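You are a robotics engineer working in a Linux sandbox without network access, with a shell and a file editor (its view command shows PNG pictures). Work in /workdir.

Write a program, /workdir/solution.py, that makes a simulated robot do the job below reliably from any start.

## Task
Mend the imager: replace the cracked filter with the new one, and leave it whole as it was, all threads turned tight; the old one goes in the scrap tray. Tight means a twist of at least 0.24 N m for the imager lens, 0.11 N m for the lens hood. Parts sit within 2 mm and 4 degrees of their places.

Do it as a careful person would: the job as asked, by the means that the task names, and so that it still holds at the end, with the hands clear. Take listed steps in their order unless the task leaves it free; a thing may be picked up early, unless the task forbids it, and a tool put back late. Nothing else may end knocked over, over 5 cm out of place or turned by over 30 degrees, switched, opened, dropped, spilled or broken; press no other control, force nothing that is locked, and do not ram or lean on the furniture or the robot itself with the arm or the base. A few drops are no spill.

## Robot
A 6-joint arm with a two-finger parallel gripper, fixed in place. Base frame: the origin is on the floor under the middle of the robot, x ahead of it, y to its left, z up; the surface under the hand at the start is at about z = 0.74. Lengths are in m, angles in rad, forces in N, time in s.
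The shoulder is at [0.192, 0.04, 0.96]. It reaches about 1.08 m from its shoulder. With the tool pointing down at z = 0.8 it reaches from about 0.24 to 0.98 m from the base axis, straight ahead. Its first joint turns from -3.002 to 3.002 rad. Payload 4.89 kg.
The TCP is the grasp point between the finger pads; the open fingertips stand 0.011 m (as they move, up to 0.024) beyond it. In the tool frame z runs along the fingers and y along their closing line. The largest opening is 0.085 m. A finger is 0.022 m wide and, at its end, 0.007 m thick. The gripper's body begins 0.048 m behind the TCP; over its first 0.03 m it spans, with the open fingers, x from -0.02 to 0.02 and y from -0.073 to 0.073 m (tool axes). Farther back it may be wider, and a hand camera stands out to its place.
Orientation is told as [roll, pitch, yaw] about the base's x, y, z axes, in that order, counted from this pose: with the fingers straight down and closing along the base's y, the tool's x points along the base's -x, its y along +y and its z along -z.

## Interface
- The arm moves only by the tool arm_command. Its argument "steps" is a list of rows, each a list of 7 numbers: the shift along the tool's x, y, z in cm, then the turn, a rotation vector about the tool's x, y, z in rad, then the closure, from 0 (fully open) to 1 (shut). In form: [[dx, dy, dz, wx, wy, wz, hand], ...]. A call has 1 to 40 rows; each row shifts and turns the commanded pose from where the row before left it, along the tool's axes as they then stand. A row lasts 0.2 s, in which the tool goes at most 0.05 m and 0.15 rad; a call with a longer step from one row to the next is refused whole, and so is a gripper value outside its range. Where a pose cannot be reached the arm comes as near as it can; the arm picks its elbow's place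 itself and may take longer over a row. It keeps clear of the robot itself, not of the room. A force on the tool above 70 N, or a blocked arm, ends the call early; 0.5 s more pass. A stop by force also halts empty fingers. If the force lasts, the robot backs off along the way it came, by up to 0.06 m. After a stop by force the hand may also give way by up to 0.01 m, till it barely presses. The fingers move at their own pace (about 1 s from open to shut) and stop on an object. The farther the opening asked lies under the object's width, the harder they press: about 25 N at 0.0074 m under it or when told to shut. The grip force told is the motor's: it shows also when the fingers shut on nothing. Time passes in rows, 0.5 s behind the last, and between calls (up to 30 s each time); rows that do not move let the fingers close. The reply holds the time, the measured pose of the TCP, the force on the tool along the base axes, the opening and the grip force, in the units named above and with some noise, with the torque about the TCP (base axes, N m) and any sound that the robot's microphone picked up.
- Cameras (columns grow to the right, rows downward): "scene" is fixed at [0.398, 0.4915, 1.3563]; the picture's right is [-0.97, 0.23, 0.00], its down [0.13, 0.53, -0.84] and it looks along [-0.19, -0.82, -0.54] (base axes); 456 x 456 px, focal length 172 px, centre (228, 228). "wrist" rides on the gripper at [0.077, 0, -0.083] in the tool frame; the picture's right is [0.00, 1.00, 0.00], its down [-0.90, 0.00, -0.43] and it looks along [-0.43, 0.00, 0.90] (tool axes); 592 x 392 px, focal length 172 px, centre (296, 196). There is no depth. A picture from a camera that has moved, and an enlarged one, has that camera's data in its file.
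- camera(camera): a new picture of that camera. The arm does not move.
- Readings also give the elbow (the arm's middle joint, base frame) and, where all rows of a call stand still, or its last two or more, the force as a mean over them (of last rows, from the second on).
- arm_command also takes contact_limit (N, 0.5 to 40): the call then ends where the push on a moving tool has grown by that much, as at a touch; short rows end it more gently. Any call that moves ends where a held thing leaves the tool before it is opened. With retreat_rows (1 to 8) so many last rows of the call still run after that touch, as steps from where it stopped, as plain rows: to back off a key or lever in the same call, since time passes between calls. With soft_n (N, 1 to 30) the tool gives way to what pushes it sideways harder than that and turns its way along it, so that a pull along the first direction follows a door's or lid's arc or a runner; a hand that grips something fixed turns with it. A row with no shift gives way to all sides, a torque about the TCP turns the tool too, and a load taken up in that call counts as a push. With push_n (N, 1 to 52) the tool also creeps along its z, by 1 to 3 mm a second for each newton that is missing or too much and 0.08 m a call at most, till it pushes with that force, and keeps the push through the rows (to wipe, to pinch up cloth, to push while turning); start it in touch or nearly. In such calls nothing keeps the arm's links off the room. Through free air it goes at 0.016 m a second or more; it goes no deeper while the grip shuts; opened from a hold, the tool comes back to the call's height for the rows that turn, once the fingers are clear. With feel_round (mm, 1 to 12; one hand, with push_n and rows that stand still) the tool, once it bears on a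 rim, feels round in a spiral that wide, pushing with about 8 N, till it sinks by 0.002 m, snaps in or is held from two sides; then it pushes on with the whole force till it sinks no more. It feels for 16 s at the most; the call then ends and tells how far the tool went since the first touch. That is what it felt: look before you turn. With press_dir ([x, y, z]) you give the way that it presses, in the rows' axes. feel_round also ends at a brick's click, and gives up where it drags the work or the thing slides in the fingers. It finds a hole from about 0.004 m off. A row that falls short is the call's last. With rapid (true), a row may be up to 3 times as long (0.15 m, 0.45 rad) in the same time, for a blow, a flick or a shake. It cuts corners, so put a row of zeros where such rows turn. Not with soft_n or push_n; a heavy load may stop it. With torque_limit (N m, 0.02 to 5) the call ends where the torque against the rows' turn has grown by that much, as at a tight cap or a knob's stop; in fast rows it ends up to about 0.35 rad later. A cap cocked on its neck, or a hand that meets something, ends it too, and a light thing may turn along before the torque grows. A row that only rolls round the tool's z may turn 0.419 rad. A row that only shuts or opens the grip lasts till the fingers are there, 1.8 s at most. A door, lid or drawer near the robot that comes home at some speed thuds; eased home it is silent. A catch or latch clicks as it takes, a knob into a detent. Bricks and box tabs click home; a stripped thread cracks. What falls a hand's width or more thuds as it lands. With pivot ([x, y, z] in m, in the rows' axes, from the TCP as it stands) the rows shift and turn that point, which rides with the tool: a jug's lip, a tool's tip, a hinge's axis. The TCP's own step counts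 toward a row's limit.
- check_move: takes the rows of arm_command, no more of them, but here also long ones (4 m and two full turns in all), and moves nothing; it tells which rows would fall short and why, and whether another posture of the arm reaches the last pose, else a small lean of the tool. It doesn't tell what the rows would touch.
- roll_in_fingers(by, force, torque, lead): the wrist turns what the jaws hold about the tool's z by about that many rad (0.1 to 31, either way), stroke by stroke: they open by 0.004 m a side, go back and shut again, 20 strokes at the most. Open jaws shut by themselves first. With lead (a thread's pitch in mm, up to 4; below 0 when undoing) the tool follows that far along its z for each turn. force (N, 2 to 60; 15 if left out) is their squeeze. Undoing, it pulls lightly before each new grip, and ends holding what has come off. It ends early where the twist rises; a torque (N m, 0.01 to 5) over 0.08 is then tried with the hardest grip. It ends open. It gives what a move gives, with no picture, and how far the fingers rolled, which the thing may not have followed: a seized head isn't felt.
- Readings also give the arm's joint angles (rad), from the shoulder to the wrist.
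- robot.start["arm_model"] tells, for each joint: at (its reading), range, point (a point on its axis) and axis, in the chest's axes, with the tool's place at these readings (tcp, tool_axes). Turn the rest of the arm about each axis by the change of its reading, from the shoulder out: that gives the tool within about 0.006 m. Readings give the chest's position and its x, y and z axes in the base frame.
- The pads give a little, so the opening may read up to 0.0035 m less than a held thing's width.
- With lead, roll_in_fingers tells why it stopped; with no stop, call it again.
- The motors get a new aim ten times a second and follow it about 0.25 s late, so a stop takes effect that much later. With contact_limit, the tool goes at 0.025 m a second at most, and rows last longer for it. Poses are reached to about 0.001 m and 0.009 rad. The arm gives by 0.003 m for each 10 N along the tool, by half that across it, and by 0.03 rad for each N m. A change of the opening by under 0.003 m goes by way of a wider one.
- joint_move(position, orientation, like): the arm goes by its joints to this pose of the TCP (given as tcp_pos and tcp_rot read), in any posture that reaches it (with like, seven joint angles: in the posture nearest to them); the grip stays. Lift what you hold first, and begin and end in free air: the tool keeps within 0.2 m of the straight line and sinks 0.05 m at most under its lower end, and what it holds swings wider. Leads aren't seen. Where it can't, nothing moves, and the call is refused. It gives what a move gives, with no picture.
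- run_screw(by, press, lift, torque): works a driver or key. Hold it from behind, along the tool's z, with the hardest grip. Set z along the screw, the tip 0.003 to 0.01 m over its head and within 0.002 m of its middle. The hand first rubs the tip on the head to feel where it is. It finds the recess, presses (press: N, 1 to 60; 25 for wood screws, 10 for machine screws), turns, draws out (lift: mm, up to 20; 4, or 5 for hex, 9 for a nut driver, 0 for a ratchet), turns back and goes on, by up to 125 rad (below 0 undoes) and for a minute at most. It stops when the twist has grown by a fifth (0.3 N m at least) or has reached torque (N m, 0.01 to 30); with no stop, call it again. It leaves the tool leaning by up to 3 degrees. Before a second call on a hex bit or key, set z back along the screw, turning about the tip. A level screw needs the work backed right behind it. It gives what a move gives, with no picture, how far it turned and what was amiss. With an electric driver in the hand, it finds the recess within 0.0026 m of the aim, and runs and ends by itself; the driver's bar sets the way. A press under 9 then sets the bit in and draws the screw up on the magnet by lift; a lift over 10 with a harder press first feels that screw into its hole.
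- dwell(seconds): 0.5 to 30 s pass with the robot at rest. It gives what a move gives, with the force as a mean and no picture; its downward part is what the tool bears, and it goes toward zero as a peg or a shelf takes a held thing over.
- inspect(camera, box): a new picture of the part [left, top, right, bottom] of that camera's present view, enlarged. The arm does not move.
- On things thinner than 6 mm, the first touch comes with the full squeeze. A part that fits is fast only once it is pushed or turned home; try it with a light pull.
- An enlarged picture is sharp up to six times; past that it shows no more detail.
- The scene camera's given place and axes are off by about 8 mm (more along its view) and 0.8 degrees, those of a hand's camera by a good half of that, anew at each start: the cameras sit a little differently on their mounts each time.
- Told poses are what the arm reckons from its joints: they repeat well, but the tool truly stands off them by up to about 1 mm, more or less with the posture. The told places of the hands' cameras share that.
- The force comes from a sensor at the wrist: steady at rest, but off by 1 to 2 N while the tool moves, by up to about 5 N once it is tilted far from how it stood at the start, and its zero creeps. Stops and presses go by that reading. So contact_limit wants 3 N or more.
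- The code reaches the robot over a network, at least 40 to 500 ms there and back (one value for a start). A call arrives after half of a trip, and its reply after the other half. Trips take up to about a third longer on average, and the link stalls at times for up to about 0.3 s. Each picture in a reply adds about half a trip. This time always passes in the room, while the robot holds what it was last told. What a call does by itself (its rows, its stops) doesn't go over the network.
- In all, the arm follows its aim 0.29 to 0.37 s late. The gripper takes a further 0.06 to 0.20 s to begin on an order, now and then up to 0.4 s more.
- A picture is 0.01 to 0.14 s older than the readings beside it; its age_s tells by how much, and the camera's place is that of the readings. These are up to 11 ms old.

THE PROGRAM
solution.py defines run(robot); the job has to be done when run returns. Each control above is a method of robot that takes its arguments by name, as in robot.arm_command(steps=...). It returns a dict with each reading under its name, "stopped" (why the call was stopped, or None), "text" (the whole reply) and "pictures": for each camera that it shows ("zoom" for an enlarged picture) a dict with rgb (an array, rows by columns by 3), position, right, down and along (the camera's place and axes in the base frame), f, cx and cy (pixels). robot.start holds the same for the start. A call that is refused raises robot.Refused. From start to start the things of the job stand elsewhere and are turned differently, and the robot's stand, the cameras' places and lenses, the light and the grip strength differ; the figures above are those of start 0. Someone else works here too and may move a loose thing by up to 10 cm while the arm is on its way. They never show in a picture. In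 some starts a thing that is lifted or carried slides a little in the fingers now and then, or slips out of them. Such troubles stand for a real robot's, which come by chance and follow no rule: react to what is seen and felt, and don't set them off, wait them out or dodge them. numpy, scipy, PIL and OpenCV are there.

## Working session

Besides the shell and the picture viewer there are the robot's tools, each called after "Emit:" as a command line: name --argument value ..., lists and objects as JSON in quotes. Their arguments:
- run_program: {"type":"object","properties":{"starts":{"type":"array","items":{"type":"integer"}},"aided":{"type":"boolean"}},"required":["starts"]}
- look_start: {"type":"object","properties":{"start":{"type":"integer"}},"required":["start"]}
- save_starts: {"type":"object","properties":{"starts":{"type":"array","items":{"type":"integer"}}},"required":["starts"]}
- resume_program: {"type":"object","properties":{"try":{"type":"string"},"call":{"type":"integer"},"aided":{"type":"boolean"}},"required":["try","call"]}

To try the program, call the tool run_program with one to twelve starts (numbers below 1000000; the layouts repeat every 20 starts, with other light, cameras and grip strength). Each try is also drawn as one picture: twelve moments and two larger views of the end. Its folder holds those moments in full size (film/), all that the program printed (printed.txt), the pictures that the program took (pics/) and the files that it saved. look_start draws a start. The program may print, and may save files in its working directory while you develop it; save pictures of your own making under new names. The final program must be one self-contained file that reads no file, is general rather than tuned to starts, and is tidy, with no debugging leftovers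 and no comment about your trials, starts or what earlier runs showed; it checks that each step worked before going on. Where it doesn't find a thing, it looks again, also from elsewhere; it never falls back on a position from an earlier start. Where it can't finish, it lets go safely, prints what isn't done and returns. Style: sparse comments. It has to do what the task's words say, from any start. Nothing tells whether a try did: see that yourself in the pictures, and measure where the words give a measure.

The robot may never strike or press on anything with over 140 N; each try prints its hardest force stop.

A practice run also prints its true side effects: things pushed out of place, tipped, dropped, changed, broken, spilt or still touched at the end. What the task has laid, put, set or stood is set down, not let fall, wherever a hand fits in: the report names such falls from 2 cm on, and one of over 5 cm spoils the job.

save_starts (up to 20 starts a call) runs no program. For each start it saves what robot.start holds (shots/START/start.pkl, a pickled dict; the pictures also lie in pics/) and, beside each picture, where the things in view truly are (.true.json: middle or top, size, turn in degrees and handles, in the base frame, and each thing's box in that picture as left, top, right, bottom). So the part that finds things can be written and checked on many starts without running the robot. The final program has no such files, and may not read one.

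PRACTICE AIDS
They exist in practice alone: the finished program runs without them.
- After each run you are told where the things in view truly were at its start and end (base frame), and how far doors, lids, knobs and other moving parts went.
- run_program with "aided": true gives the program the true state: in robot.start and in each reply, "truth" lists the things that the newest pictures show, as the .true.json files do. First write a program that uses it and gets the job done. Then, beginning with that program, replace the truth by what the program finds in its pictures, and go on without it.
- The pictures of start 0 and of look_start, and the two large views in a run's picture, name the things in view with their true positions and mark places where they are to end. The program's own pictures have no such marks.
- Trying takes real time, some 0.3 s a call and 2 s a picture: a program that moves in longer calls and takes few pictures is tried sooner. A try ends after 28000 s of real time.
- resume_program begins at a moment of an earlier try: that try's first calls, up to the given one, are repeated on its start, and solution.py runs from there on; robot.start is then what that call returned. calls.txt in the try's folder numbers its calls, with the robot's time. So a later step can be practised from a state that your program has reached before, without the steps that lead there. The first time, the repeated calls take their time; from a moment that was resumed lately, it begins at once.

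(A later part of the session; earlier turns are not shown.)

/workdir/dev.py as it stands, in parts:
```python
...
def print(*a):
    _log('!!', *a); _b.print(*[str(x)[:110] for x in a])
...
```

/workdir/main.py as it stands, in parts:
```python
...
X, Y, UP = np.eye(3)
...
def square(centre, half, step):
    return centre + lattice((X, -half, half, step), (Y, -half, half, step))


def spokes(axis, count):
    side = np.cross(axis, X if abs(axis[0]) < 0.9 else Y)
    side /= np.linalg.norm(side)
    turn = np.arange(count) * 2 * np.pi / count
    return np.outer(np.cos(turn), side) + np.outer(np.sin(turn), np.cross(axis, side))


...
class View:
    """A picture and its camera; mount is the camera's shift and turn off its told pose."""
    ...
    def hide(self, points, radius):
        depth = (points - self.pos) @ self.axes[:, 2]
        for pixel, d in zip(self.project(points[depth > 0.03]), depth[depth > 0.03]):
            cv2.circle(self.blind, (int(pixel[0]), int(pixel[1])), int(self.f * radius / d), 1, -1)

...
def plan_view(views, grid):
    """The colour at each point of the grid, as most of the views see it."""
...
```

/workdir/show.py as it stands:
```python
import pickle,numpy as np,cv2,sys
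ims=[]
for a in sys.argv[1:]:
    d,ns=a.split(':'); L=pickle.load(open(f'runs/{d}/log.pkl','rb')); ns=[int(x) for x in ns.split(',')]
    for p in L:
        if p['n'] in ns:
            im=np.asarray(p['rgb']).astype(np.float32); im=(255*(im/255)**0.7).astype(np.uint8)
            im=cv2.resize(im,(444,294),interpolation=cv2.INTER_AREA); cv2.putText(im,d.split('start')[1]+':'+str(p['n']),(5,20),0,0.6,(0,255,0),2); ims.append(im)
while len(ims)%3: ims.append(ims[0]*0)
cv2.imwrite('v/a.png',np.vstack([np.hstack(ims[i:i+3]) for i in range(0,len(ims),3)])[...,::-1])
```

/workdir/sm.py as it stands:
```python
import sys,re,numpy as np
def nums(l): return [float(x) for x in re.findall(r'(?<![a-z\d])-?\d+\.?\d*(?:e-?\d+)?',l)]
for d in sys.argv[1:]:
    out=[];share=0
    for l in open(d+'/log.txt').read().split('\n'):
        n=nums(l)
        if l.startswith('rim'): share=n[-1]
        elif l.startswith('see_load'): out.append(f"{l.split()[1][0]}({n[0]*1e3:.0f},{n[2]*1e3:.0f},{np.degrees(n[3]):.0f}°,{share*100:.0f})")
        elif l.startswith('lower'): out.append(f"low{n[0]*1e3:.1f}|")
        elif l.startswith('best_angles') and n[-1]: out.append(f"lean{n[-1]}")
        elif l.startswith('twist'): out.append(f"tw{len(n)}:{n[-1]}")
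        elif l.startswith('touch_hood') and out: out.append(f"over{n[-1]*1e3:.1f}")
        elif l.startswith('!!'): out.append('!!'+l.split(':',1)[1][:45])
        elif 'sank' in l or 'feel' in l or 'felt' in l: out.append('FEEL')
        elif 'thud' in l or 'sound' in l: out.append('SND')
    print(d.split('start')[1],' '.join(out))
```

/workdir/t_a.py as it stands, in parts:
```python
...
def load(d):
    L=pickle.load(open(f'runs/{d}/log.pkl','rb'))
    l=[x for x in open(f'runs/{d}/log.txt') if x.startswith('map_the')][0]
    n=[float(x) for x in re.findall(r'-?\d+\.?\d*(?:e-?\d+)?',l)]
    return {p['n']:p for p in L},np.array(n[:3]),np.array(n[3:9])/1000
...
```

Emit:
run_program --starts '[100,102,105,106,108,111,112,113,114,115,116,118]' --aided true

```text
start 100: the program ran to its end; ended at 435 s after 164 calls; force stops 0; side effects: none; picture: runs/019_start100/film.png
truly, at the start (base frame, m): new filter middle [0.237, -0.527, 0.747], turned 93.0 degrees; lamp ring middle [0.485, -0.544, 0.803], turned 180.0 degrees; imager lens middle [0.485, -0.544, 0.832], turned 180.0 degrees; lens hood middle [0.485, -0.544, 0.864], turned 180.0 degrees; cracked filter middle [0.485, -0.544, 0.861], turned 180.0 degrees; scrap tray inside top [0.66, -0.534, 0.744], turned 0.0 degrees
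truly, at the end (base frame, m): new filter middle [0.485, -0.544, 0.861], turned 89.0 degrees; lamp ring middle [0.485, -0.544, 0.803], turned 180.0 degrees; imager lens middle [0.485, -0.544, 0.832], turned 180.0 degrees; lens hood middle [0.485, -0.544, 0.864], turned 174.0 degrees; cracked filter middle [0.66, -0.535, 0.751], turned -177.0 degrees; scrap tray inside top [0.66, -0.534, 0.744], turned 0.0 degrees; scrap tray middle [0.66, -0.534, 0.753], turned -180.0 degrees; leaflet middle [0.56, -0.872, 0.873], turned -165.0 degrees; loan battery middle [0.183, -0.614, 0.753], turned -92.0 degrees
truly, parts that move: brown mailer left inner wall turns from 90 (shut) to 0 (open) degrees: 0 at the start, 0 to 0 on the way, 0 at the end; brown mailer left lid wing turns from 90 (shut) to 0 (open) degrees: 0 at the start, 0 to 0 on the way, 0 at the end; brown mailer left back ear turns from 90 (shut) to 0 (open) degrees: 0 at the start, 0 to 0 on the way, 0 at the end; brown mailer left outer wall turns from 90 (shut) to 0 (open) degrees: -0 at the start, -0 to -0 on the way, -0 at the end; brown mailer right back ear turns from 90 (shut) to 0 (open) degrees: 0 at the start, 0 to 0 on the way, 0 at the end; brown mailer right lid wing turns from 90 (shut) to 0 (open) degrees: 0 at the start, 0 to 0 on the way, 0 at the end; brown mailer right outer wall turns from 90 (shut) to 0 (open) degrees: -0 at the start, -0 to -0 on the way, -0 at the end

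start 102: the program ran to its end; ended at 428 s after 163 calls; force stops 0; side effects: none; picture: runs/019_start102/film.png
truly, at the start (base frame, m): new filter middle [0.49, 0.501, 0.747], turned -60.0 degrees; lamp ring middle [0.394, 0.635, 0.803], turned -90.0 degrees; imager lens middle [0.394, 0.635, 0.832], turned -90.0 degrees; lens hood middle [0.394, 0.635, 0.864], turned -90.0 degrees
truly, at the end (base frame, m): new filter middle [0.394, 0.635, 0.861], turned -57.0 degrees; lamp ring middle [0.394, 0.635, 0.803], turned -90.0 degrees; imager lens middle [0.394, 0.635, 0.832], turned -90.0 degrees; lens hood middle [0.394, 0.635, 0.864], turned 11.0 degrees; cracked filter middle [0.384, 0.81, 0.751], turned -116.0 degrees; scrap tray inside top [0.384, 0.81, 0.744], turned 90.0 degrees; scrap tray middle [0.384, 0.81, 0.753], turned -90.0 degrees; leaflet middle [0.677, 0.645, 0.873], turned -89.0 degrees
truly, parts that move: brown mailer left inner wall turns from 90 (shut) to 0 (open) degrees: 0 at the start, 0 to 0 on the way, 0 at the end; brown mailer left wall top turns from 90 (shut) to 0 (open) degrees: -0 at the start, -0 to -0 on the way, -0 at the end; brown mailer left outer wall turns from 90 (shut) to 0 (open) degrees: -0 at the start, -0 to -0 on the way, -0 at the end; brown mailer left front ear turns from 90 (shut) to 0 (open) degrees: -0 at the start, -0 to -0 on the way, -0 at the end; brown mailer left back ear turns from 90 (shut) to 0 (open) degrees: 0 at the start, 0 to 0 on the way, 0 at the end; brown mailer left lid wing turns from 90 (shut) to 0 (open) degrees: 0 at the start, 0 to 0 on the way, 0 at the end; brown mailer front wall turns from 90 (shut) to 0 (open) degrees: 0 at the start, 0 to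 0 on the way, 0 at the end; brown mailer lid turns from 90 (shut) to 0 (open) degrees: -0 at the start, -0 to -0 on the way, -0 at the end

start 105: the program ran to its end; ended at 401 s after 157 calls; force stops 0; side effects: none; picture: runs/019_start105/film.png
truly, at the start (base frame, m): new filter middle [0.343, 0.37, 0.747], turned -79.0 degrees; lamp ring middle [0.494, 0.585, 0.803], turned -90.0 degrees; imager lens middle [0.494, 0.585, 0.832], turned -90.0 degrees; lens hood middle [0.494, 0.585, 0.864], turned -90.0 degrees; cracked filter middle [0.494, 0.585, 0.861], turned -90.0 degrees; scrap tray inside top [0.484, 0.76, 0.744], turned 90.0 degrees; loan battery middle [0.564, 0.283, 0.753], turned -2.0 degrees; leaflet middle [0.719, 0.564, 0.873], turned -76.0 degrees; brown mailer left inner wall middle [0.438, 0.193, 0.741], turned to 0.0 degrees (shut 90.0, open 0.0); brown mailer left wall top middle [0.438, 0.165, 0.741], turned to -0.0 degrees (shut 90.0, open 0.0); brown mailer left back ear middle [0.513, 0.13, 0.741], turned to 0.0 degrees (shut 90.0, open 0.0)
truly, at the end (base frame, m): new filter middle [0.494, 0.585, 0.861], turned -80.0 degrees; lamp ring middle [0.494, 0.585, 0.803], turned -90.0 degrees; imager lens middle [0.494, 0.585, 0.832], turned -90.0 degrees; lens hood middle [0.494, 0.585, 0.864], turned -22.0 degrees; cracked filter middle [0.485, 0.761, 0.751], turned -99.0 degrees; scrap tray inside top [0.484, 0.76, 0.744], turned 90.0 degrees; leaflet middle [0.719, 0.564, 0.873], turned -76.0 degrees; scrap tray middle [0.484, 0.76, 0.753], turned -90.0 degrees
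truly, parts that move: brown mailer left inner wall turns from 90 (shut) to 0 (open) degrees: 0 at the start, 0 to 0 on the way, 0 at the end; brown mailer left wall top turns from 90 (shut) to 0 (open) degrees: -0 at the start, -0 to -0 on the way, -0 at the end; brown mailer left back ear turns from 90 (shut) to 0 (open) degrees: 0 at the start, 0 to 0 on the way, 0 at the end; brown mailer left outer wall turns from 90 (shut) to 0 (open) degrees: -0 at the start, -0 to -0 on the way, -0 at the end; brown mailer left lid wing turns from 90 (shut) to 0 (open) degrees: 0 at the start, 0 to 0 on the way, 0 at the end; brown mailer left front ear turns from 90 (shut) to 0 (open) degrees: -0 at the start, -0 to -0 on the way, -0 at the end; brown mailer back wall turns from 90 (shut) to 0 (open) degrees: -0 at the start, -0 to -0 on the way, -0 at the end; brown mailer front wall turns from 90 (shut) to 0 (open) degrees: 0 at the start, 0 to 0 on the way, 0 at the end

start 106: the program ran to its end; ended at 430 s after 165 calls; force stops 0; side effects: none; picture: runs/019_start106/film.png
truly, at the start (base frame, m): new filter middle [0.289, 0.654, 0.747], turned -85.0 degrees; lamp ring middle [0.394, 0.585, 0.803], turned -90.0 degrees; imager lens middle [0.394, 0.585, 0.832], turned -90.0 degrees; lens hood middle [0.394, 0.585, 0.864], turned -90.0 degrees; cracked filter middle [0.394, 0.585, 0.861], turned -90.0 degrees; scrap tray inside top [0.384, 0.76, 0.744], turned 90.0 degrees; loan battery middle [0.464, 0.283, 0.753], turned -2.0 degrees; brown mailer left inner wall middle [0.338, 0.193, 0.741], turned to 0.0 degrees (shut 90.0, open 0.0); brown mailer left wall top middle [0.338, 0.165, 0.741], turned to -0.0 degrees (shut 90.0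, open 0.0); brown mailer left back ear middle [0.413, 0.13, 0.741], turned to 0.0 degrees (shut 90.0, open 0.0); brown mailer left outer wall middle [0.338, 0.137, 0.741], turned to -0.0 degrees (shut 90.0, open 0.0); brown mailer left lid wing middle [0.492, 0.122, 0.741], turned to 0.0 degrees (shut 90.0, open 0.0); brown mailer left front ear middle [0.263, 0.13, 0.741], turned to -0.0 degrees (shut 90.0, open 0.0)
truly, at the end (base frame, m): new filter middle [0.394, 0.585, 0.861], turned -91.0 degrees; lamp ring middle [0.394, 0.585, 0.803], turned -90.0 degrees; imager lens middle [0.394, 0.585, 0.832], turned -90.0 degrees; lens hood middle [0.394, 0.585, 0.864], turned -2.0 degrees; cracked filter middle [0.384, 0.761, 0.751], turned -98.0 degrees; scrap tray inside top [0.384, 0.76, 0.744], turned 90.0 degrees; scrap tray middle [0.384, 0.76, 0.753], turned -90.0 degrees; leaflet middle [0.698, 0.695, 0.873], turned -77.0 degrees
truly, parts that move: brown mailer left inner wall turns from 90 (shut) to 0 (open) degrees: 0 at the start, 0 to 0 on the way, 0 at the end; brown mailer left wall top turns from 90 (shut) to 0 (open) degrees: -0 at the start, -0 to -0 on the way, -0 at the end; brown mailer left back ear turns from 90 (shut) to 0 (open) degrees: 0 at the start, 0 to 0 on the way, 0 at the end; brown mailer left outer wall turns from 90 (shut) to 0 (open) degrees: -0 at the start, -0 to -0 on the way, -0 at the end; brown mailer left lid wing turns from 90 (shut) to 0 (open) degrees: 0 at the start, 0 to 0 on the way, 0 at the end; brown mailer left front ear turns from 90 (shut) to 0 (open) degrees: -0 at the start, -0 to -0 on the way, -0 at the end

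start 108: the program ran to its end; ended at 450 s after 167 calls; force stops 0; side effects: none; picture: runs/019_start108/film.png
truly, at the start (base frame, m): new filter middle [0.338, 0.392, 0.747], turned -92.0 degrees; lamp ring middle [0.444, 0.585, 0.803], turned -90.0 degrees; imager lens middle [0.444, 0.585, 0.832], turned -90.0 degrees; lens hood middle [0.444, 0.585, 0.864], turned -90.0 degrees; cracked filter middle [0.444, 0.585, 0.861], turned -90.0 degrees; scrap tray inside top [0.434, 0.76, 0.744], turned 90.0 degrees
truly, at the end (base frame, m): new filter middle [0.444, 0.585, 0.861], turned -94.0 degrees; lamp ring middle [0.444, 0.585, 0.803], turned -90.0 degrees; imager lens middle [0.444, 0.585, 0.832], turned -90.0 degrees; lens hood middle [0.444, 0.585, 0.864], turned 6.0 degrees; cracked filter middle [0.434, 0.762, 0.751], turned -81.0 degrees; scrap tray inside top [0.434, 0.76, 0.744], turned 90.0 degrees; scrap tray middle [0.434, 0.76, 0.753], turned -90.0 degrees; leaflet middle [0.76, 0.632, 0.873], turned -79.0 degrees
truly, parts that move: brown mailer left inner wall turns from 90 (shut) to 0 (open) degrees: 0 at the start, 0 to 0 on the way, 0 at the end; brown mailer left wall top turns from 90 (shut) to 0 (open) degrees: -0 at the start, -0 to -0 on the way, -0 at the end; brown mailer left lid wing turns from 90 (shut) to 0 (open) degrees: 0 at the start, 0 to 0 on the way, 0 at the end; brown mailer left back ear turns from 90 (shut) to 0 (open) degrees: 0 at the start, 0 to 0 on the way, 0 at the end; brown mailer left outer wall turns from 90 (shut) to 0 (open) degrees: -0 at the start, -0 to -0 on the way, -0 at the end; brown mailer left front ear turns from 90 (shut) to 0 (open) degrees: -0 at the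 start, -0 to -0 on the way, -0 at the end; brown mailer front wall turns from 90 (shut) to 0 (open) degrees: 0 at the start, 0 to 0 on the way, 0 at the end

start 111: the program ran to its end; ended at 480 s after 177 calls; force stops 0; side effects: none; picture: runs/019_start111/film.png
truly, at the start (base frame, m): new filter middle [0.507, 0.564, 0.747], turned 108.0 degrees; lamp ring middle [0.394, 0.735, 0.803], turned -90.0 degrees; imager lens middle [0.394, 0.735, 0.832], turned -90.0 degrees; lens hood middle [0.394, 0.735, 0.864], turned -90.0 degrees; cracked filter middle [0.394, 0.735, 0.861], turned -90.0 degrees; scrap tray inside top [0.271, 0.614, 0.744], turned 39.0 degrees; loan battery middle [0.464, 0.433, 0.753], turned -2.0 degrees; brown mailer left inner wall middle [0.338, 0.343, 0.741], turned to 0.0 degrees (shut 90.0, open 0.0); brown mailer left wall top middle [0.338, 0.315, 0.741], turned to -0.0 degrees (shut 90.0, open 0.0); brown mailer left back ear middle [0.413, 0.281, 0.741], turned to 0.0 degrees (shut 90.0, open 0.0); brown mailer left outer wall middle [0.338, 0.287, 0.741], turned to -0.0 degrees (shut 90.0, open 0.0); brown mailer left lid wing middle [0.492, 0.272, 0.741], turned to 0.0 degrees (shut 90.0, open 0.0); scrap tray middle [0.271, 0.614, 0.753], turned -141.0 degrees; brown mailer left front ear middle [0.263, 0.281, 0.741], turned to -0.0 degrees (shut 90.0, open 0.0)
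truly, at the end (base frame, m): new filter middle [0.394, 0.735, 0.861], turned 107.0 degrees; lamp ring middle [0.394, 0.735, 0.803], turned -90.0 degrees; imager lens middle [0.394, 0.735, 0.832], turned -90.0 degrees; lens hood middle [0.394, 0.735, 0.864], turned 7.0 degrees; cracked filter middle [0.271, 0.614, 0.751], turned -138.0 degrees; scrap tray inside top [0.271, 0.614, 0.744], turned 39.0 degrees; leaflet middle [0.569, 0.823, 0.873], turned -94.0 degrees; scrap tray middle [0.271, 0.614, 0.753], turned -141.0 degrees
truly, parts that move: brown mailer left inner wall turns from 90 (shut) to 0 (open) degrees: 0 at the start, 0 to 0 on the way, 0 at the end; brown mailer left wall top turns from 90 (shut) to 0 (open) degrees: -0 at the start, -0 to -0 on the way, -0 at the end; brown mailer left back ear turns from 90 (shut) to 0 (open) degrees: 0 at the start, 0 to 0 on the way, 0 at the end; brown mailer left outer wall turns from 90 (shut) to 0 (open) degrees: -0 at the start, -0 to -0 on the way, -0 at the end; brown mailer left lid wing turns from 90 (shut) to 0 (open) degrees: 0 at the start, 0 to 0 on the way, 0 at the end; brown mailer left front ear turns from 90 (shut) to 0 (open) degrees: -0 at the start, -0 to -0 on the way, -0 at the end; brown mailer front wall turns from 90 (shut) to 0 (open) degrees: 0 at the start, 0 to 0 on the way, 0 at the end; brown mailer lid turns from 90 (shut) to 0 (open) degrees: -0 at the start, -0 to -0 on the way, -0 at the end
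Trouble while trying to seat the new filter: stopped in row 7: the held thing left the tool; the commanded pos

start 112: the program ran to its end; ended at 173 s after 106 calls; force stops 0; side effects: none; picture: runs/019_start112/film.png
truly, at the start (base frame, m): new filter middle [0.503, 0.517, 0.747], turned 150.0 degrees; lamp ring middle [0.494, 0.635, 0.803], turned -90.0 degrees; imager lens middle [0.494, 0.635, 0.832], turned -90.0 degrees; lens hood middle [0.494, 0.635, 0.864], turned -90.0 degrees; scrap tray inside top [0.398, 0.621, 0.744], turned 94.0 degrees
truly, at the end (base frame, m): new filter middle [0.503, 0.517, 0.747], turned 150.0 degrees; lamp ring middle [0.494, 0.635, 0.803], turned -90.0 degrees; imager lens middle [0.494, 0.635, 0.832], turned -90.0 degrees; lens hood middle [0.494, 0.635, 0.864], turned -90.0 degrees; cracked filter middle [0.494, 0.635, 0.861], turned -90.0 degrees; scrap tray inside top [0.398, 0.621, 0.744], turned 94.0 degrees; leaflet middle [0.712, 0.749, 0.873], turned -102.0 degrees; scrap tray middle [0.398, 0.621, 0.753], turned -86.0 degrees
truly, parts that move: brown mailer left inner wall turns from 90 (shut) to 0 (open) degrees: 0 at the start, 0 to 0 on the way, 0 at the end
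Trouble while trying to take the hood off: there is no free place on the mat
Trouble while trying to take the hood off: there is no free place on the mat
Trouble while trying to take the hood off: there is no free place on the mat
Trouble while trying to take the hood off: there is no free place on the mat
Trouble while trying to take the hood off: there is no free place on the mat
Not done: take the hood off; scrap the old filter; seat the new filter; screw the hood on

start 113: the program ran to its end; ended at 444 s after 167 calls; force stops 0; side effects: none; picture: runs/019_start113/film.png
truly, at the start (base frame, m): new filter middle [0.548, 0.566, 0.747], turned -40.0 degrees; lamp ring middle [0.444, 0.585, 0.803], turned -90.0 degrees; imager lens middle [0.444, 0.585, 0.832], turned -90.0 degrees; lens hood middle [0.444, 0.585, 0.864], turned -90.0 degrees; cracked filter middle [0.444, 0.585, 0.861], turned -90.0 degrees; scrap tray inside top [0.434, 0.76, 0.744], turned 90.0 degrees; loan battery middle [0.514, 0.283, 0.753], turned -2.0 degrees
truly, at the end (base frame, m): new filter middle [0.444, 0.585, 0.861], turned -20.0 degrees; lamp ring middle [0.444, 0.585, 0.803], turned -90.0 degrees; imager lens middle [0.444, 0.585, 0.832], turned -90.0 degrees; lens hood middle [0.444, 0.585, 0.864], turned 18.0 degrees; cracked filter middle [0.434, 0.761, 0.751], turned -106.0 degrees; scrap tray inside top [0.434, 0.76, 0.744], turned 90.0 degrees; scrap tray middle [0.434, 0.76, 0.753], turned -90.0 degrees; leaflet middle [0.748, 0.627, 0.873], turned -100.0 degrees
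truly, parts that move: brown mailer left inner wall turns from 90 (shut) to 0 (open) degrees: 0 at the start, 0 to 0 on the way, 0 at the end; brown mailer left wall top turns from 90 (shut) to 0 (open) degrees: -0 at the start, -0 to -0 on the way, -0 at the end; brown mailer left outer wall turns from 90 (shut) to 0 (open) degrees: -0 at the start, -0 to -0 on the way, -0 at the end; brown mailer left front ear turns from 90 (shut) to 0 (open) degrees: -0 at the start, -0 to -0 on the way, -0 at the end; brown mailer left back ear turns from 90 (shut) to 0 (open) degrees: 0 at the start, 0 to 0 on the way, 0 at the end; brown mailer left lid wing turns from 90 (shut) to 0 (open) degrees: 0 at the start, 0 to 0 on the way, 0 at the end; brown mailer front wall turns from 90 (shut) to 0 (open) degrees: 0 at the start, 0 to 0 on the way, 0 at the end

start 114: the program ran to its end; ended at 404 s after 154 calls; force stops 0; side effects: none; picture: runs/019_start114/film.png
truly, at the start (base frame, m): new filter middle [0.457, 0.494, 0.747], turned -180.0 degrees; lamp ring middle [0.394, 0.635, 0.803], turned -90.0 degrees; imager lens middle [0.394, 0.635, 0.832], turned -90.0 degrees; lens hood middle [0.394, 0.635, 0.864], turned -90.0 degrees; cracked filter middle [0.394, 0.635, 0.861], turned -90.0 degrees; scrap tray inside top [0.384, 0.81, 0.744], turned 90.0 degrees; loan battery middle [0.464, 0.333, 0.753], turned -2.0 degrees; brown mailer left inner wall middle [0.338, 0.243, 0.741], turned to 0.0 degrees (shut 90.0, open 0.0); brown mailer left wall top middle [0.338, 0.215, 0.741], turned to -0.0 degrees (shut 90.0, open 0.0); brown mailer left back ear middle [0.413, 0.18, 0.741], turned to 0.0 degrees (shut 90.0, open 0.0); brown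 mailer left lid wing middle [0.492, 0.172, 0.741], turned to 0.0 degrees (shut 90.0, open 0.0); brown mailer left outer wall middle [0.338, 0.187, 0.741], turned to -0.0 degrees (shut 90.0, open 0.0); brown mailer left front ear middle [0.263, 0.18, 0.741], turned to -0.0 degrees (shut 90.0, open 0.0); brown mailer back wall middle [0.415, 0.065, 0.741], turned to -0.0 degrees (shut 90.0, open 0.0); brown mailer lid middle [0.491, 0.065, 0.741], turned to -0.0 degrees (shut 90.0, open 0.0); brown mailer middle [0.338, 0.065, 0.741], turned -90.0 degrees
truly, at the end (base frame, m): new filter middle [0.394, 0.635, 0.861], turned -168.0 degrees; lamp ring middle [0.394, 0.635, 0.803], turned -90.0 degrees; imager lens middle [0.394, 0.635, 0.832], turned -90.0 degrees; lens hood middle [0.394, 0.635, 0.864], turned -15.0 degrees; cracked filter middle [0.383, 0.811, 0.751], turned -116.0 degrees; scrap tray inside top [0.384, 0.81, 0.744], turned 90.0 degrees; scrap tray middle [0.384, 0.81, 0.753], turned -90.0 degrees; leaflet middle [0.692, 0.755, 0.873], turned -70.0 degrees
truly, parts that move: brown mailer left inner wall turns from 90 (shut) to 0 (open) degrees: 0 at the start, 0 to 0 on the way, 0 at the end; brown mailer left wall top turns from 90 (shut) to 0 (open) degrees: -0 at the start, -0 to -0 on the way, -0 at the end; brown mailer left back ear turns from 90 (shut) to 0 (open) degrees: 0 at the start, 0 to 0 on the way, 0 at the end; brown mailer left lid wing turns from 90 (shut) to 0 (open) degrees: 0 at the start, 0 to 0 on the way, 0 at the end; brown mailer left outer wall turns from 90 (shut) to 0 (open) degrees: -0 at the start, -0 to -0 on the way, -0 at the end; brown mailer left front ear turns from 90 (shut) to 0 (open) degrees: -0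 at the start, -0 to -0 on the way, -0 at the end; brown mailer back wall turns from 90 (shut) to 0 (open) degrees: -0 at the start, -0 to -0 on the way, -0 at the end; brown mailer lid turns from 90 (shut) to 0 (open) degrees: -0 at the start, -0 to -0 on the way, -0 at the end

start 115: the program ran to its end; ended at 861 s after 346 calls; force stops 0; side effects: ir cracked was dropped, not set down; picture: runs/019_start115/film.png
truly, at the start (base frame, m): new filter middle [0.271, 0.491, 0.747], turned -44.0 degrees; lamp ring middle [0.394, 0.635, 0.803], turned -90.0 degrees; imager lens middle [0.394, 0.635, 0.832], turned -90.0 degrees; lens hood middle [0.394, 0.635, 0.864], turned -90.0 degrees
truly, at the end (base frame, m): new filter middle [0.271, 0.491, 0.747], turned -44.0 degrees; lamp ring middle [0.394, 0.635, 0.803], turned -90.0 degrees; imager lens middle [0.394, 0.635, 0.832], turned -90.0 degrees; lens hood middle [0.394, 0.475, 0.758], turned 11.0 degrees; cracked filter middle [0.372, 0.699, 0.759], turned -73.0 degrees; scrap tray inside top [0.384, 0.81, 0.744], turned 90.0 degrees; scrap tray middle [0.384, 0.81, 0.753], turned -90.0 degrees; leaflet middle [0.632, 0.54, 0.873], turned -91.0 degrees
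truly, parts that move: brown mailer left inner wall turns from 90 (shut) to 0 (open) degrees: 0 at the start, 0 to 0 on the way, 0 at the end; brown mailer left wall top turns from 90 (shut) to 0 (open) degrees: -0 at the start, -0 to -0 on the way, -0 at the end; brown mailer left outer wall turns from 90 (shut) to 0 (open) degrees: -0 at the start, -0 to -0 on the way, -0 at the end; brown mailer left back ear turns from 90 (shut) to 0 (open) degrees: 0 at the start, 0 to 0 on the way, 0 at the end; brown mailer left lid wing turns from 90 (shut) to 0 (open) degrees: 0 at the start, 0 to 0 on the way, 0 at the end; brown mailer left front ear turns from 90 (shut) to 0 (open) degrees: -0 at the start, -0 to -0 on the way, -0 at the end; brown mailer back wall turns from 90 (shut) to 0 (open) degrees: -0 at the start, -0 to -0 on the way, -0 at the end
Trouble while trying to scrap the old filter: stopped in row 6: the held thing left the tool; the commanded po
Trouble while trying to scrap the old filter: the old filter is not to be seen
Trouble while trying to scrap the old filter: the old filter is not to be seen
Trouble while trying to scrap the old filter: the old filter is not to be seen
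Trouble while trying to scrap the old filter: the old filter is not to be seen
Not done: scrap the old filter; seat the new filter; screw the hood on

start 116: the program ran to its end; ended at 339 s after 145 calls; force stops 0; side effects: none; picture: runs/019_start116/film.png
truly, at the start (base frame, m): new filter middle [0.411, 0.533, 0.747], turned -100.0 degrees; lamp ring middle [0.444, 0.685, 0.803], turned -90.0 degrees; imager lens middle [0.444, 0.685, 0.832], turned -90.0 degrees; lens hood middle [0.444, 0.685, 0.864], turned -90.0 degrees; scrap tray inside top [0.434, 0.86, 0.744], turned 90.0 degrees
truly, at the end (base frame, m): new filter middle [0.384, 0.643, 0.752], turned 77.0 degrees; lamp ring middle [0.444, 0.685, 0.803], turned -90.0 degrees; imager lens middle [0.444, 0.685, 0.832], turned -90.0 degrees; lens hood middle [0.328, 0.589, 0.758], turned -4.0 degrees; cracked filter middle [0.434, 0.861, 0.751], turned 119.0 degrees; scrap tray inside top [0.434, 0.86, 0.744], turned 90.0 degrees; leaflet middle [0.695, 0.725, 0.873], turned -96.0 degrees; scrap tray middle [0.434, 0.86, 0.753], turned -90.0 degrees; loan battery middle [0.514, 0.383, 0.753], turned -2.0 degrees
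truly, parts that move: brown mailer left inner wall turns from 90 (shut) to 0 (open) degrees: 0 at the start, 0 to 0 on the way, 0 at the end; brown mailer left wall top turns from 90 (shut) to 0 (open) degrees: -0 at the start, -0 to -0 on the way, -0 at the end; brown mailer left outer wall turns from 90 (shut) to 0 (open) degrees: -0 at the start, -0 to -0 on the way, -0 at the end; brown mailer left front ear turns from 90 (shut) to 0 (open) degrees: -0 at the start, -0 to -0 on the way, -0 at the end; brown mailer left back ear turns from 90 (shut) to 0 (open) degrees: 0 at the start, 0 to 0 on the way, 0 at the end; brown mailer left lid wing turns from 90 (shut) to 0 (open) degrees: 0 at the start, 0 to 0 on the way, 0 at the end; brown mailer back wall turns from 90 (shut) to 0 (open) degrees: -0 at the start, -0 to -0 on the way, -0 at the end; brown mailer lid turns from 90 (shut) to 0 (open) degrees: -0 at the start, -0 to -0 on the way, -0 at the end
Trouble while trying to seat the new filter: stopped in row 1: the held thing left the tool; the commanded pos
Trouble while trying to seat the new filter: stopped in row 6: the held thing left the tool; the commanded pos
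Trouble while trying to seat the new filter: stopped in row 4: the force on the tool changed by as much as was
Trouble while trying to seat the new filter: stopped in row 2: the force on the tool changed by as much as was
Trouble while trying to seat the new filter: stopped in row 2: the force on the tool changed by as much as was
Not done: seat the new filter; screw the hood on

start 118: the program ran to its end; ended at 423 s after 166 calls; force stops 0; side effects: none; picture: runs/019_start118/film.png
truly, at the start (base frame, m): new filter middle [0.306, 0.53, 0.747], turned 93.0 degrees; lamp ring middle [0.394, 0.635, 0.803], turned -90.0 degrees; imager lens middle [0.394, 0.635, 0.832], turned -90.0 degrees; lens hood middle [0.394, 0.635, 0.864], turned -90.0 degrees; scrap tray inside top [0.384, 0.81, 0.744], turned 90.0 degrees; brown mailer left inner wall middle [0.338, 0.243, 0.741], turned to 0.0 degrees (shut 90.0, open 0.0); loan battery middle [0.464, 0.333, 0.753], turned -2.0 degrees
truly, at the end (base frame, m): new filter middle [0.394, 0.635, 0.861], turned 109.0 degrees; lamp ring middle [0.394, 0.635, 0.803], turned -90.0 degrees; imager lens middle [0.394, 0.635, 0.832], turned -90.0 degrees; lens hood middle [0.394, 0.635, 0.864], turned 0.0 degrees; cracked filter middle [0.384, 0.811, 0.751], turned -99.0 degrees; scrap tray inside top [0.384, 0.81, 0.744], turned 90.0 degrees; leaflet middle [0.655, 0.712, 0.873], turned -98.0 degrees; scrap tray middle [0.384, 0.81, 0.753], turned -90.0 degrees
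truly, parts that move: brown mailer left inner wall turns from 90 (shut) to 0 (open) degrees: 0 at the start, 0 to 0 on the way, 0 at the end; brown mailer left wall top turns from 90 (shut) to 0 (open) degrees: -0 at the start, -0 to -0 on the way, -0 at the end; brown mailer left back ear turns from 90 (shut) to 0 (open) degrees: 0 at the start, 0 to 0 on the way, 0 at the end; brown mailer left outer wall turns from 90 (shut) to 0 (open) degrees: -0 at the start, -0 to -0 on the way, -0 at the end; brown mailer left lid wing turns from 90 (shut) to 0 (open) degrees: 0 at the start, 0 to 0 on the way, 0 at the end; brown mailer left front ear turns from 90 (shut) to 0 (open) degrees: -0 at the start, -0 to -0 on the way, -0 at the end; brown mailer back wall turns from 90 (shut) to 0 (open) degrees: -0 at the start, -0 to -0 on the way, -0 at the end
```

```bash
cd /workdir && python3 sm.py runs/019*; for s in 111 115 116; do echo == $s; grep -B7 -A14 -m1 "left the tool" runs/019_start$s/log.txt | cut -c1-190; done
```

```text
100 h(-0,-1,-0°,87) h(0,-1,-0°,88) h(0,-2,-0°,90) low-0.2| o(-1,12,0°,98) o(-1,12,0°,96) o(-1,12,0°,94) low-0.1| n(-0,12,-0°,95) n(-0,12,-0°,96) n(-0,12,-1°,94) low0.0| h(0,-4,-0°,84) h(-0,-4,-0°,90) h(-0,-4,0°,81) low-0.1| tw22:0.31 over-0.2
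102 h(-0,-4,1°,90) h(0,-4,0°,92) h(0,-4,0°,92) low-0.3| o(-1,13,0°,96) o(-1,12,0°,98) o(-1,12,0°,94) low-0.3| n(-2,11,0°,96) n(-1,11,0°,96) n(-1,11,1°,97) low-0.3| h(-0,-3,0°,83) h(-0,-3,0°,87) h(0,-3,1°,83) low3.0| FEEL h(0,-3,1°,51) tw9:0.57 over-0.1
105 h(0,-2,0°,89) h(1,-2,-0°,89) h(0,-2,-0°,88) low0.3| o(-0,12,1°,97) o(0,11,0°,96) o(0,11,0°,96) low0.1| n(0,11,-0°,94) n(1,10,-0°,96) n(0,11,-0°,95) low-0.5| h(-0,-4,1°,81) h(-1,-3,0°,85) h(-1,-3,0°,58) low-0.3| tw13:0.55 over0.1
106 h(-0,-2,1°,91) h(-0,-2,1°,90) h(-0,-2,1°,92) low-0.2| o(-0,12,0°,97) o(1,11,0°,99) o(0,11,0°,98) low-0.1| n(-0,11,0°,98) n(-0,11,0°,96) n(-1,11,0°,100) low-0.6| h(-0,-4,0°,79) h(-1,-4,0°,85) h(-1,-4,0°,66) low-0.0| tw14:0.54 over0.0
108 h(-0,-1,-0°,94) h(-0,-1,-0°,92) h(-0,-1,-1°,93) low-0.1| o(-0,12,1°,100) o(0,11,1°,97) o(0,11,1°,97) low-0.2| n(0,11,1°,96) n(0,11,1°,97) n(0,11,1°,97) low-0.1| h(1,-3,1°,83) h(0,-3,1°,86) h(0,-3,1°,77) low0.1| tw21:0.5 over0.2
111 h(1,-4,1°,91) h(0,-3,1°,90) h(0,-4,1°,89) low-0.1| o(-1,11,0°,98) o(-1,11,0°,98) o(-1,11,-0°,98) low-0.4| lean-0.26 !! stopped in row 7: the held thing left the to lean-0.26 n(1,14,-15°,99) n(1,14,-15°,99) n(1,15,-15°,99) low-0.7| h(0,-6,0°,84) h(0,-6,-0°,87) h(0,-8,0°,86) low3.4| h(0,-8,0°,73) tw21:0.49 over0.0
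112 !! there is no free place on the mat !! there is no free place on the mat !! there is no free place on the mat !! there is no free place on the mat !! there is no free place on the mat !! take the hood off; scrap the old filter; sea
113 h(0,-0,-2°,95) h(0,-0,-2°,93) h(0,0,-2°,92) low-0.3| o(-0,11,0°,98) o(-0,11,0°,99) o(0,11,1°,97) low-0.3| n(0,11,0°,93) n(1,11,0°,99) n(0,11,1°,99) low-0.4| h(0,-4,-0°,87) h(0,-4,-0°,87) h(0,-4,-0°,79) low3.4| h(0,-4,-0°,79) tw22:0.51 over0.1
114 h(-0,-0,1°,92) h(-0,-0,1°,91) h(-0,-1,1°,89) low0.1| o(0,11,1°,100) o(0,10,1°,99) o(0,10,1°,98) low0.2| n(-1,11,0°,99) n(-1,11,0°,99) n(-1,11,0°,98) low4.1| n(2,9,2°,90) h(2,-3,0°,82) h(2,-3,0°,90) h(2,-3,0°,39) low-0.1| tw9:0.51 over0.0
115 h(0,-1,-0°,93) h(0,-1,-0°,92) h(0,-1,-0°,92) low-0.3| SND !! stopped in row 6: the held thing left the to lean-0.26 lean-0.26 lean-0.26 lean-0.13 lean-0.26 !! the old filter is not to be seen lean-0.26 lean-0.26 lean-0.13 lean-0.26 !! the old filter is not to be seen lean-0.26 lean-0.26 lean-0.13 lean-0.26 !! the old filter is not to be seen lean-0.26 lean-0.26 lean-0.13 lean-0.26 !! the old filter is not to be seen !! scrap the old filter; seat the new filter; s
116 h(-0,-1,1°,89) h(-0,15,1°,83) h(-0,15,1°,84) low-0.4| lean-0.13 o(2,12,0°,97) o(2,11,-0°,97) o(1,11,-7°,93) low-0.8| SND !! stopped in row 1: the held thing left the to SND !! stopped in row 6: the held thing left the to lean0.26 !! stopped in row 4: the force on the tool chan lean0.26 !! stopped in row 2: the force on the tool chan lean0.26 !! stopped in row 2: the force on the tool chan !! seat the new filter; screw the hood on
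118 h(-0,-1,1°,93) h(-0,-0,1°,92) h(-0,-1,1°,92) low-0.1| o(0,11,0°,96) o(0,11,0°,95) o(0,11,-0°,95) low-0.0| n(-0,12,0°,98) n(-1,11,1°,97) n(-1,11,1°,100) low-0.4| h(0,-3,0°,83) h(0,-3,-0°,85) h(0,-3,-0°,60) low3.6| FEEL h(0,-3,-0°,69) tw21:0.57 over-0.1
== 111
best_angles [0.2719 0.6142 0.7437] [2.6812 0. ]
 [94] wrist t=236.4
locate_tray [0.2718 0.6148 0.7437]
best_angles [0.5084 0.5642 0.7537] [ 1.3125 -0.26 ]
 [98] zoom t=247.1
rim F [0.5075 0.5641 0.7533] [0. 0. 1.] 1.0
cracked False
 [101] t=254.5 arm_command stopped: stopped in row 7: the held thing left the tool; the commanded pose is F=[0.4, -1.8, 1.2] p=[0.5065, 0.5617, 0.7922] w=0.0285
!! Trouble while trying to seat the new filter: stopped in row 7: the held thing left the tool; the commanded pose is now the measured one
best_angles [0.5064 0.5617 0.7537] [ 1.3117 -0.26 ]
 [109] zoom t=268.4 new filter [0.508, 0.564, 0.747] tilt 0;
rim F [0.5091 0.5641 0.7533] [0. 0. 1.] 0.99
cracked False
best_angles [0.3944 0.7352 0.8537] [1.2775 0. ]
 [115] zoom t=279.5 new filter [0.394, 0.735, 0.899] tilt 0;
rim F [0.3949 0.7361 0.9052] [-0.0013 -0.0043 1. ] 0.99
see_load new filter True [ 0.0011 -0.0001 0.0143] -0.2546 0.04
 [117] zoom t=281.8 new filter [0.394, 0.734, 0.882] tilt 0;
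rim F [0.3943 0.7345 0.8879] [ 0.0001 -0.003 1. ] 0.99
see_load new filter True [ 0.0009 -0. 0.0139] -0.2562 0.04
 [119] t=286.2 arm_command stopped: stopped in row 9: the force on the tool changed by as much as was aske F=[0.9, -1.0, 1.3] p=[0.3934, 0.733, 0.8814] w=0.04
 [120] zoom t=286.2 new filter [0.394, 0.735, 0.861] tilt 0;
== 115
 [76] wrist t=204.1
locate_tray [0.3838 0.8116 0.7438]
best_angles [0.3938 0.6356 0.8678] [3.2992 0. ]
 [79] zoom t=208.2
rim F [0.3935 0.6356 0.8676] [0. 0. 1.] 1.0
cracked True
best_angles [0.3838 0.8116 0.7438] [3.137 0. ]
 [83] t=217.3 arm_command stopped: stopped in row 6: the held thing left the tool; the commanded pose is F=[0.4, 0.1, -0.9] p=[0.385, 0.7985, 0.9094] w=0.0276
 [83] heard: thud
!! Trouble while trying to scrap the old filter: stopped in row 6: the held thing left the tool; the commanded pose is now the measured one
best_angles [0.3838 0.8116 0.7438] [3.137 0. ]
 [89] wrist t=225.1 cracked filter [0.372, 0.699, 0.759] tilt 46;
locate_tray [0.3838 0.8116 0.7438]
best_angles [0.385 0.7978 0.7538] [2.2276 0. ]
 [93] zoom t=234.0
rim F [0.407 0.8062 0.7552] [0. 0. 1.] 0.09
best_angles [0.385 0.7978 0.7538] [2.8276 0. ]
 [96] wrist t=237.6
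spots [[0.37, 0.702, 0.754], [0.277, 0.507, 0.754]]
best_angles [0.3698 0.7016 0.7538] [-1.2708 -0.26 ]
 [100] zoom t=251.5
rim F [0.3735 0.6974 0.7616] [0. 0. 1.] 0.39
== 116
locate_tray [0.4338 0.8604 0.7438]
best_angles [0.4108 0.5314 0.7538] [-1.0247 0. ]
 [99] zoom t=249.3
rim F [0.4111 0.5327 0.7534] [0. 0. 1.] 1.0
cracked False
best_angles [0.4438 0.6844 0.8538] [-1.0619 0. ]
 [103] heard: thud
 [104] t=259.2 arm_command stopped: stopped in row 1: the held thing left the tool; the commanded pose is F=[-0.5, 0.3, -0.5] p=[0.4111, 0.5341, 0.9164] w=0.0284
!! Trouble while trying to seat the new filter: stopped in row 1: the held thing left the tool; the commanded pose is now the measured one
best_angles [0.4109 0.5336 0.7538] [-1.0223 0. ]
 [111] zoom t=273.4 new filter [0.379, 0.502, 0.747] tilt 180;
rim F [0.4045 0.5208 0.7478] [0. 0. 1.] 0.0
best_angles [0.4109 0.5336 0.7538] [-1.0223 0. ]
 [114] wrist t=277.2
spots [[0.378, 0.501, 0.754]]
best_angles [0.3778 0.5014 0.7538] [-1.0218 0. ]
 [118] zoom t=285.6
rim F [0.3789 0.5016 0.7538] [0. 0. 1.] 0.95
cracked False
best_angles [0.4438 0.6844 0.8538] [-1.0619 0. ]
 [123] t=296.6 arm_command stopped: stopped in row 6: the held thing left the tool; the commanded pose is F=[0.0, -1.2, 0.6] p=[0.436, 0.6656, 0.9193] w=0.0284
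 [123] heard: thud
```

```bash
cd /workdir && grep -A30 "\[123\] heard" runs/019_start116/log.txt | cut -c1-170; python3 show.py 019_start116:99,118,114,130,133,129,131,132 019_start115:89,96,100,104,105,106
```

```text
 [123] heard: thud
!! Trouble while trying to seat the new filter: stopped in row 6: the held thing left the tool; the commanded pose is now the measured one
best_angles [0.4363 0.6644 0.7538] [-1.0709 0.26 ]
 [129] t=309.4 arm_command stopped: stopped in row 4: the force on the tool changed by as much as was aske F=[1.6, -0.3, 0.3] p=[0.4386, 0.6617, 0.8715] w=0.0604
!! Trouble while trying to seat the new filter: stopped in row 4: the force on the tool changed by as much as was asked; the commanded pose now lies on the row's line, as
best_angles [0.4363 0.6644 0.7538] [-1.0709 0.26 ]
 [135] t=320.7 arm_command stopped: stopped in row 2: the force on the tool changed by as much as was aske F=[1.0, -0.8, 1.7] p=[0.4387, 0.6619, 0.8713] w=0.0607
!! Trouble while trying to seat the new filter: stopped in row 2: the force on the tool changed by as much as was asked; the commanded pose now lies on the row's line, as
best_angles [0.4363 0.6644 0.7538] [-1.0709 0.26 ]
 [141] t=331.6 arm_command stopped: stopped in row 2: the force on the tool changed by as much as was aske F=[1.4, 0.8, 1.4] p=[0.4385, 0.6619, 0.8716] w=0.0601
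!! Trouble while trying to seat the new filter: stopped in row 2: the force on the tool changed by as much as was asked; the commanded pose now lies on the row's line, as
!! Not done: seat the new filter; screw the hood on
```

View /workdir/v/a.png

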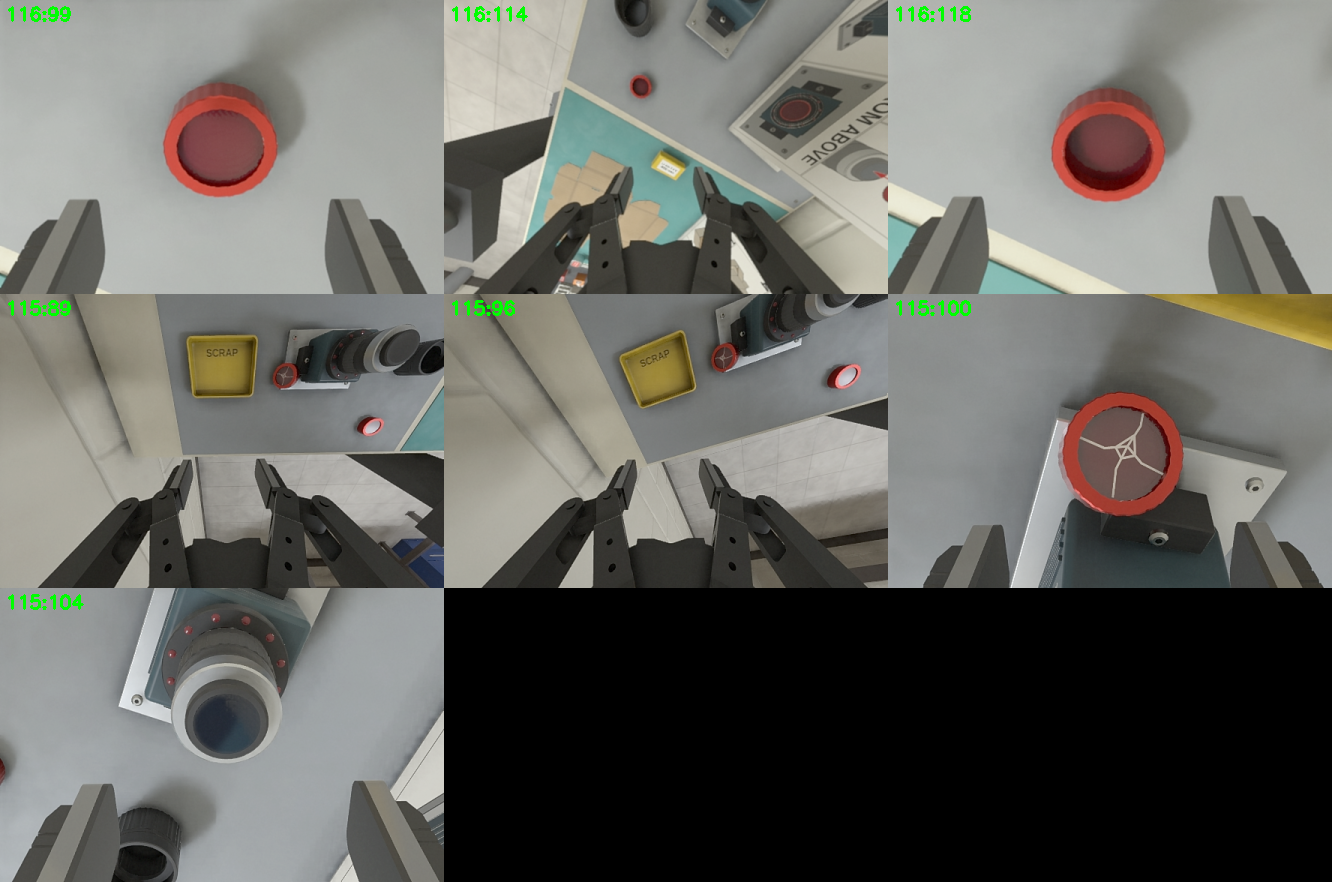

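```bash
cd /workdir && cat > t_b.py <<'E'
from t_a import *
ims=[]
for d in ('019_start112','019_start111','019_start100'):
    P,im,m=load(d)
    W=[n for n in P if P[n]['kind']=='wrist']; first_cal=[n for n in P if P[n]['kind']=='zoom']
    z=[n for n in first_cal if sum(k<n for k in W)>=11]
    cal=[n for n in first_cal if n+2 in first_cal][0]
    S=[n for n in W if n<cal][-8:]
    views=[View(P[n],m) for n in S[::2]]
    g=square(im,0.3,0.002)
    ring=np.concatenate([im + height * UP + radius * spokes(UP, 24) for radius, height in ((0.008, 0.12), (0.02, 0.12), (0.03, 0.07), (0.042, 0.06), (0.05, 0.025))])
    for v in views: v.hide(ring,0.012)
    pv=plan_view(views,g); print(d,S,np.nanmedian(plan_view(views, im + 0.12 * spokes(UP, 100)), 0))
    ims.append(cv2.resize(np.nan_to_num(pv).astype(np.uint8),(440,440)))
P,im,m=load('019_start100')
row=[]
for h in (0.004,0.018,0.055):
    g=square(im+h*UP,0.08,0.16/439)
    W=[n for n in P if P[n]['kind']=='wrist'][6:14:2]
    pv=np.nanmean([plan_view([View(P[n],m)],g) for n in W],0); a=np.nan_to_num(pv*1.3).clip(0,255).astype(np.uint8)
    for k in range(-8,9): 
        c=int(round(219.5+k*27.44)); a[c%440,:8]=(0,255,0); a[:8,c%440]=(0,255,0)
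    row.append(a)
cv2.imwrite('v/a.png',np.vstack([np.hstack(ims),np.hstack(row)])[...,::-1])
E
python3 t_b.py 2>&1 | grep -v Warn
```

```text
019_start112 [26, 28, 30, 32, 34, 36, 38, 40] [92.8685 91.6061 76.4228]
019_start111 [19, 21, 23, 25, 27, 29, 31, 33] [83.2983 84.8085 84.5829]
019_start100 [20, 22, 24, 26, 28, 30, 32, 34] [115.7206 119.9518 119.4984]
```

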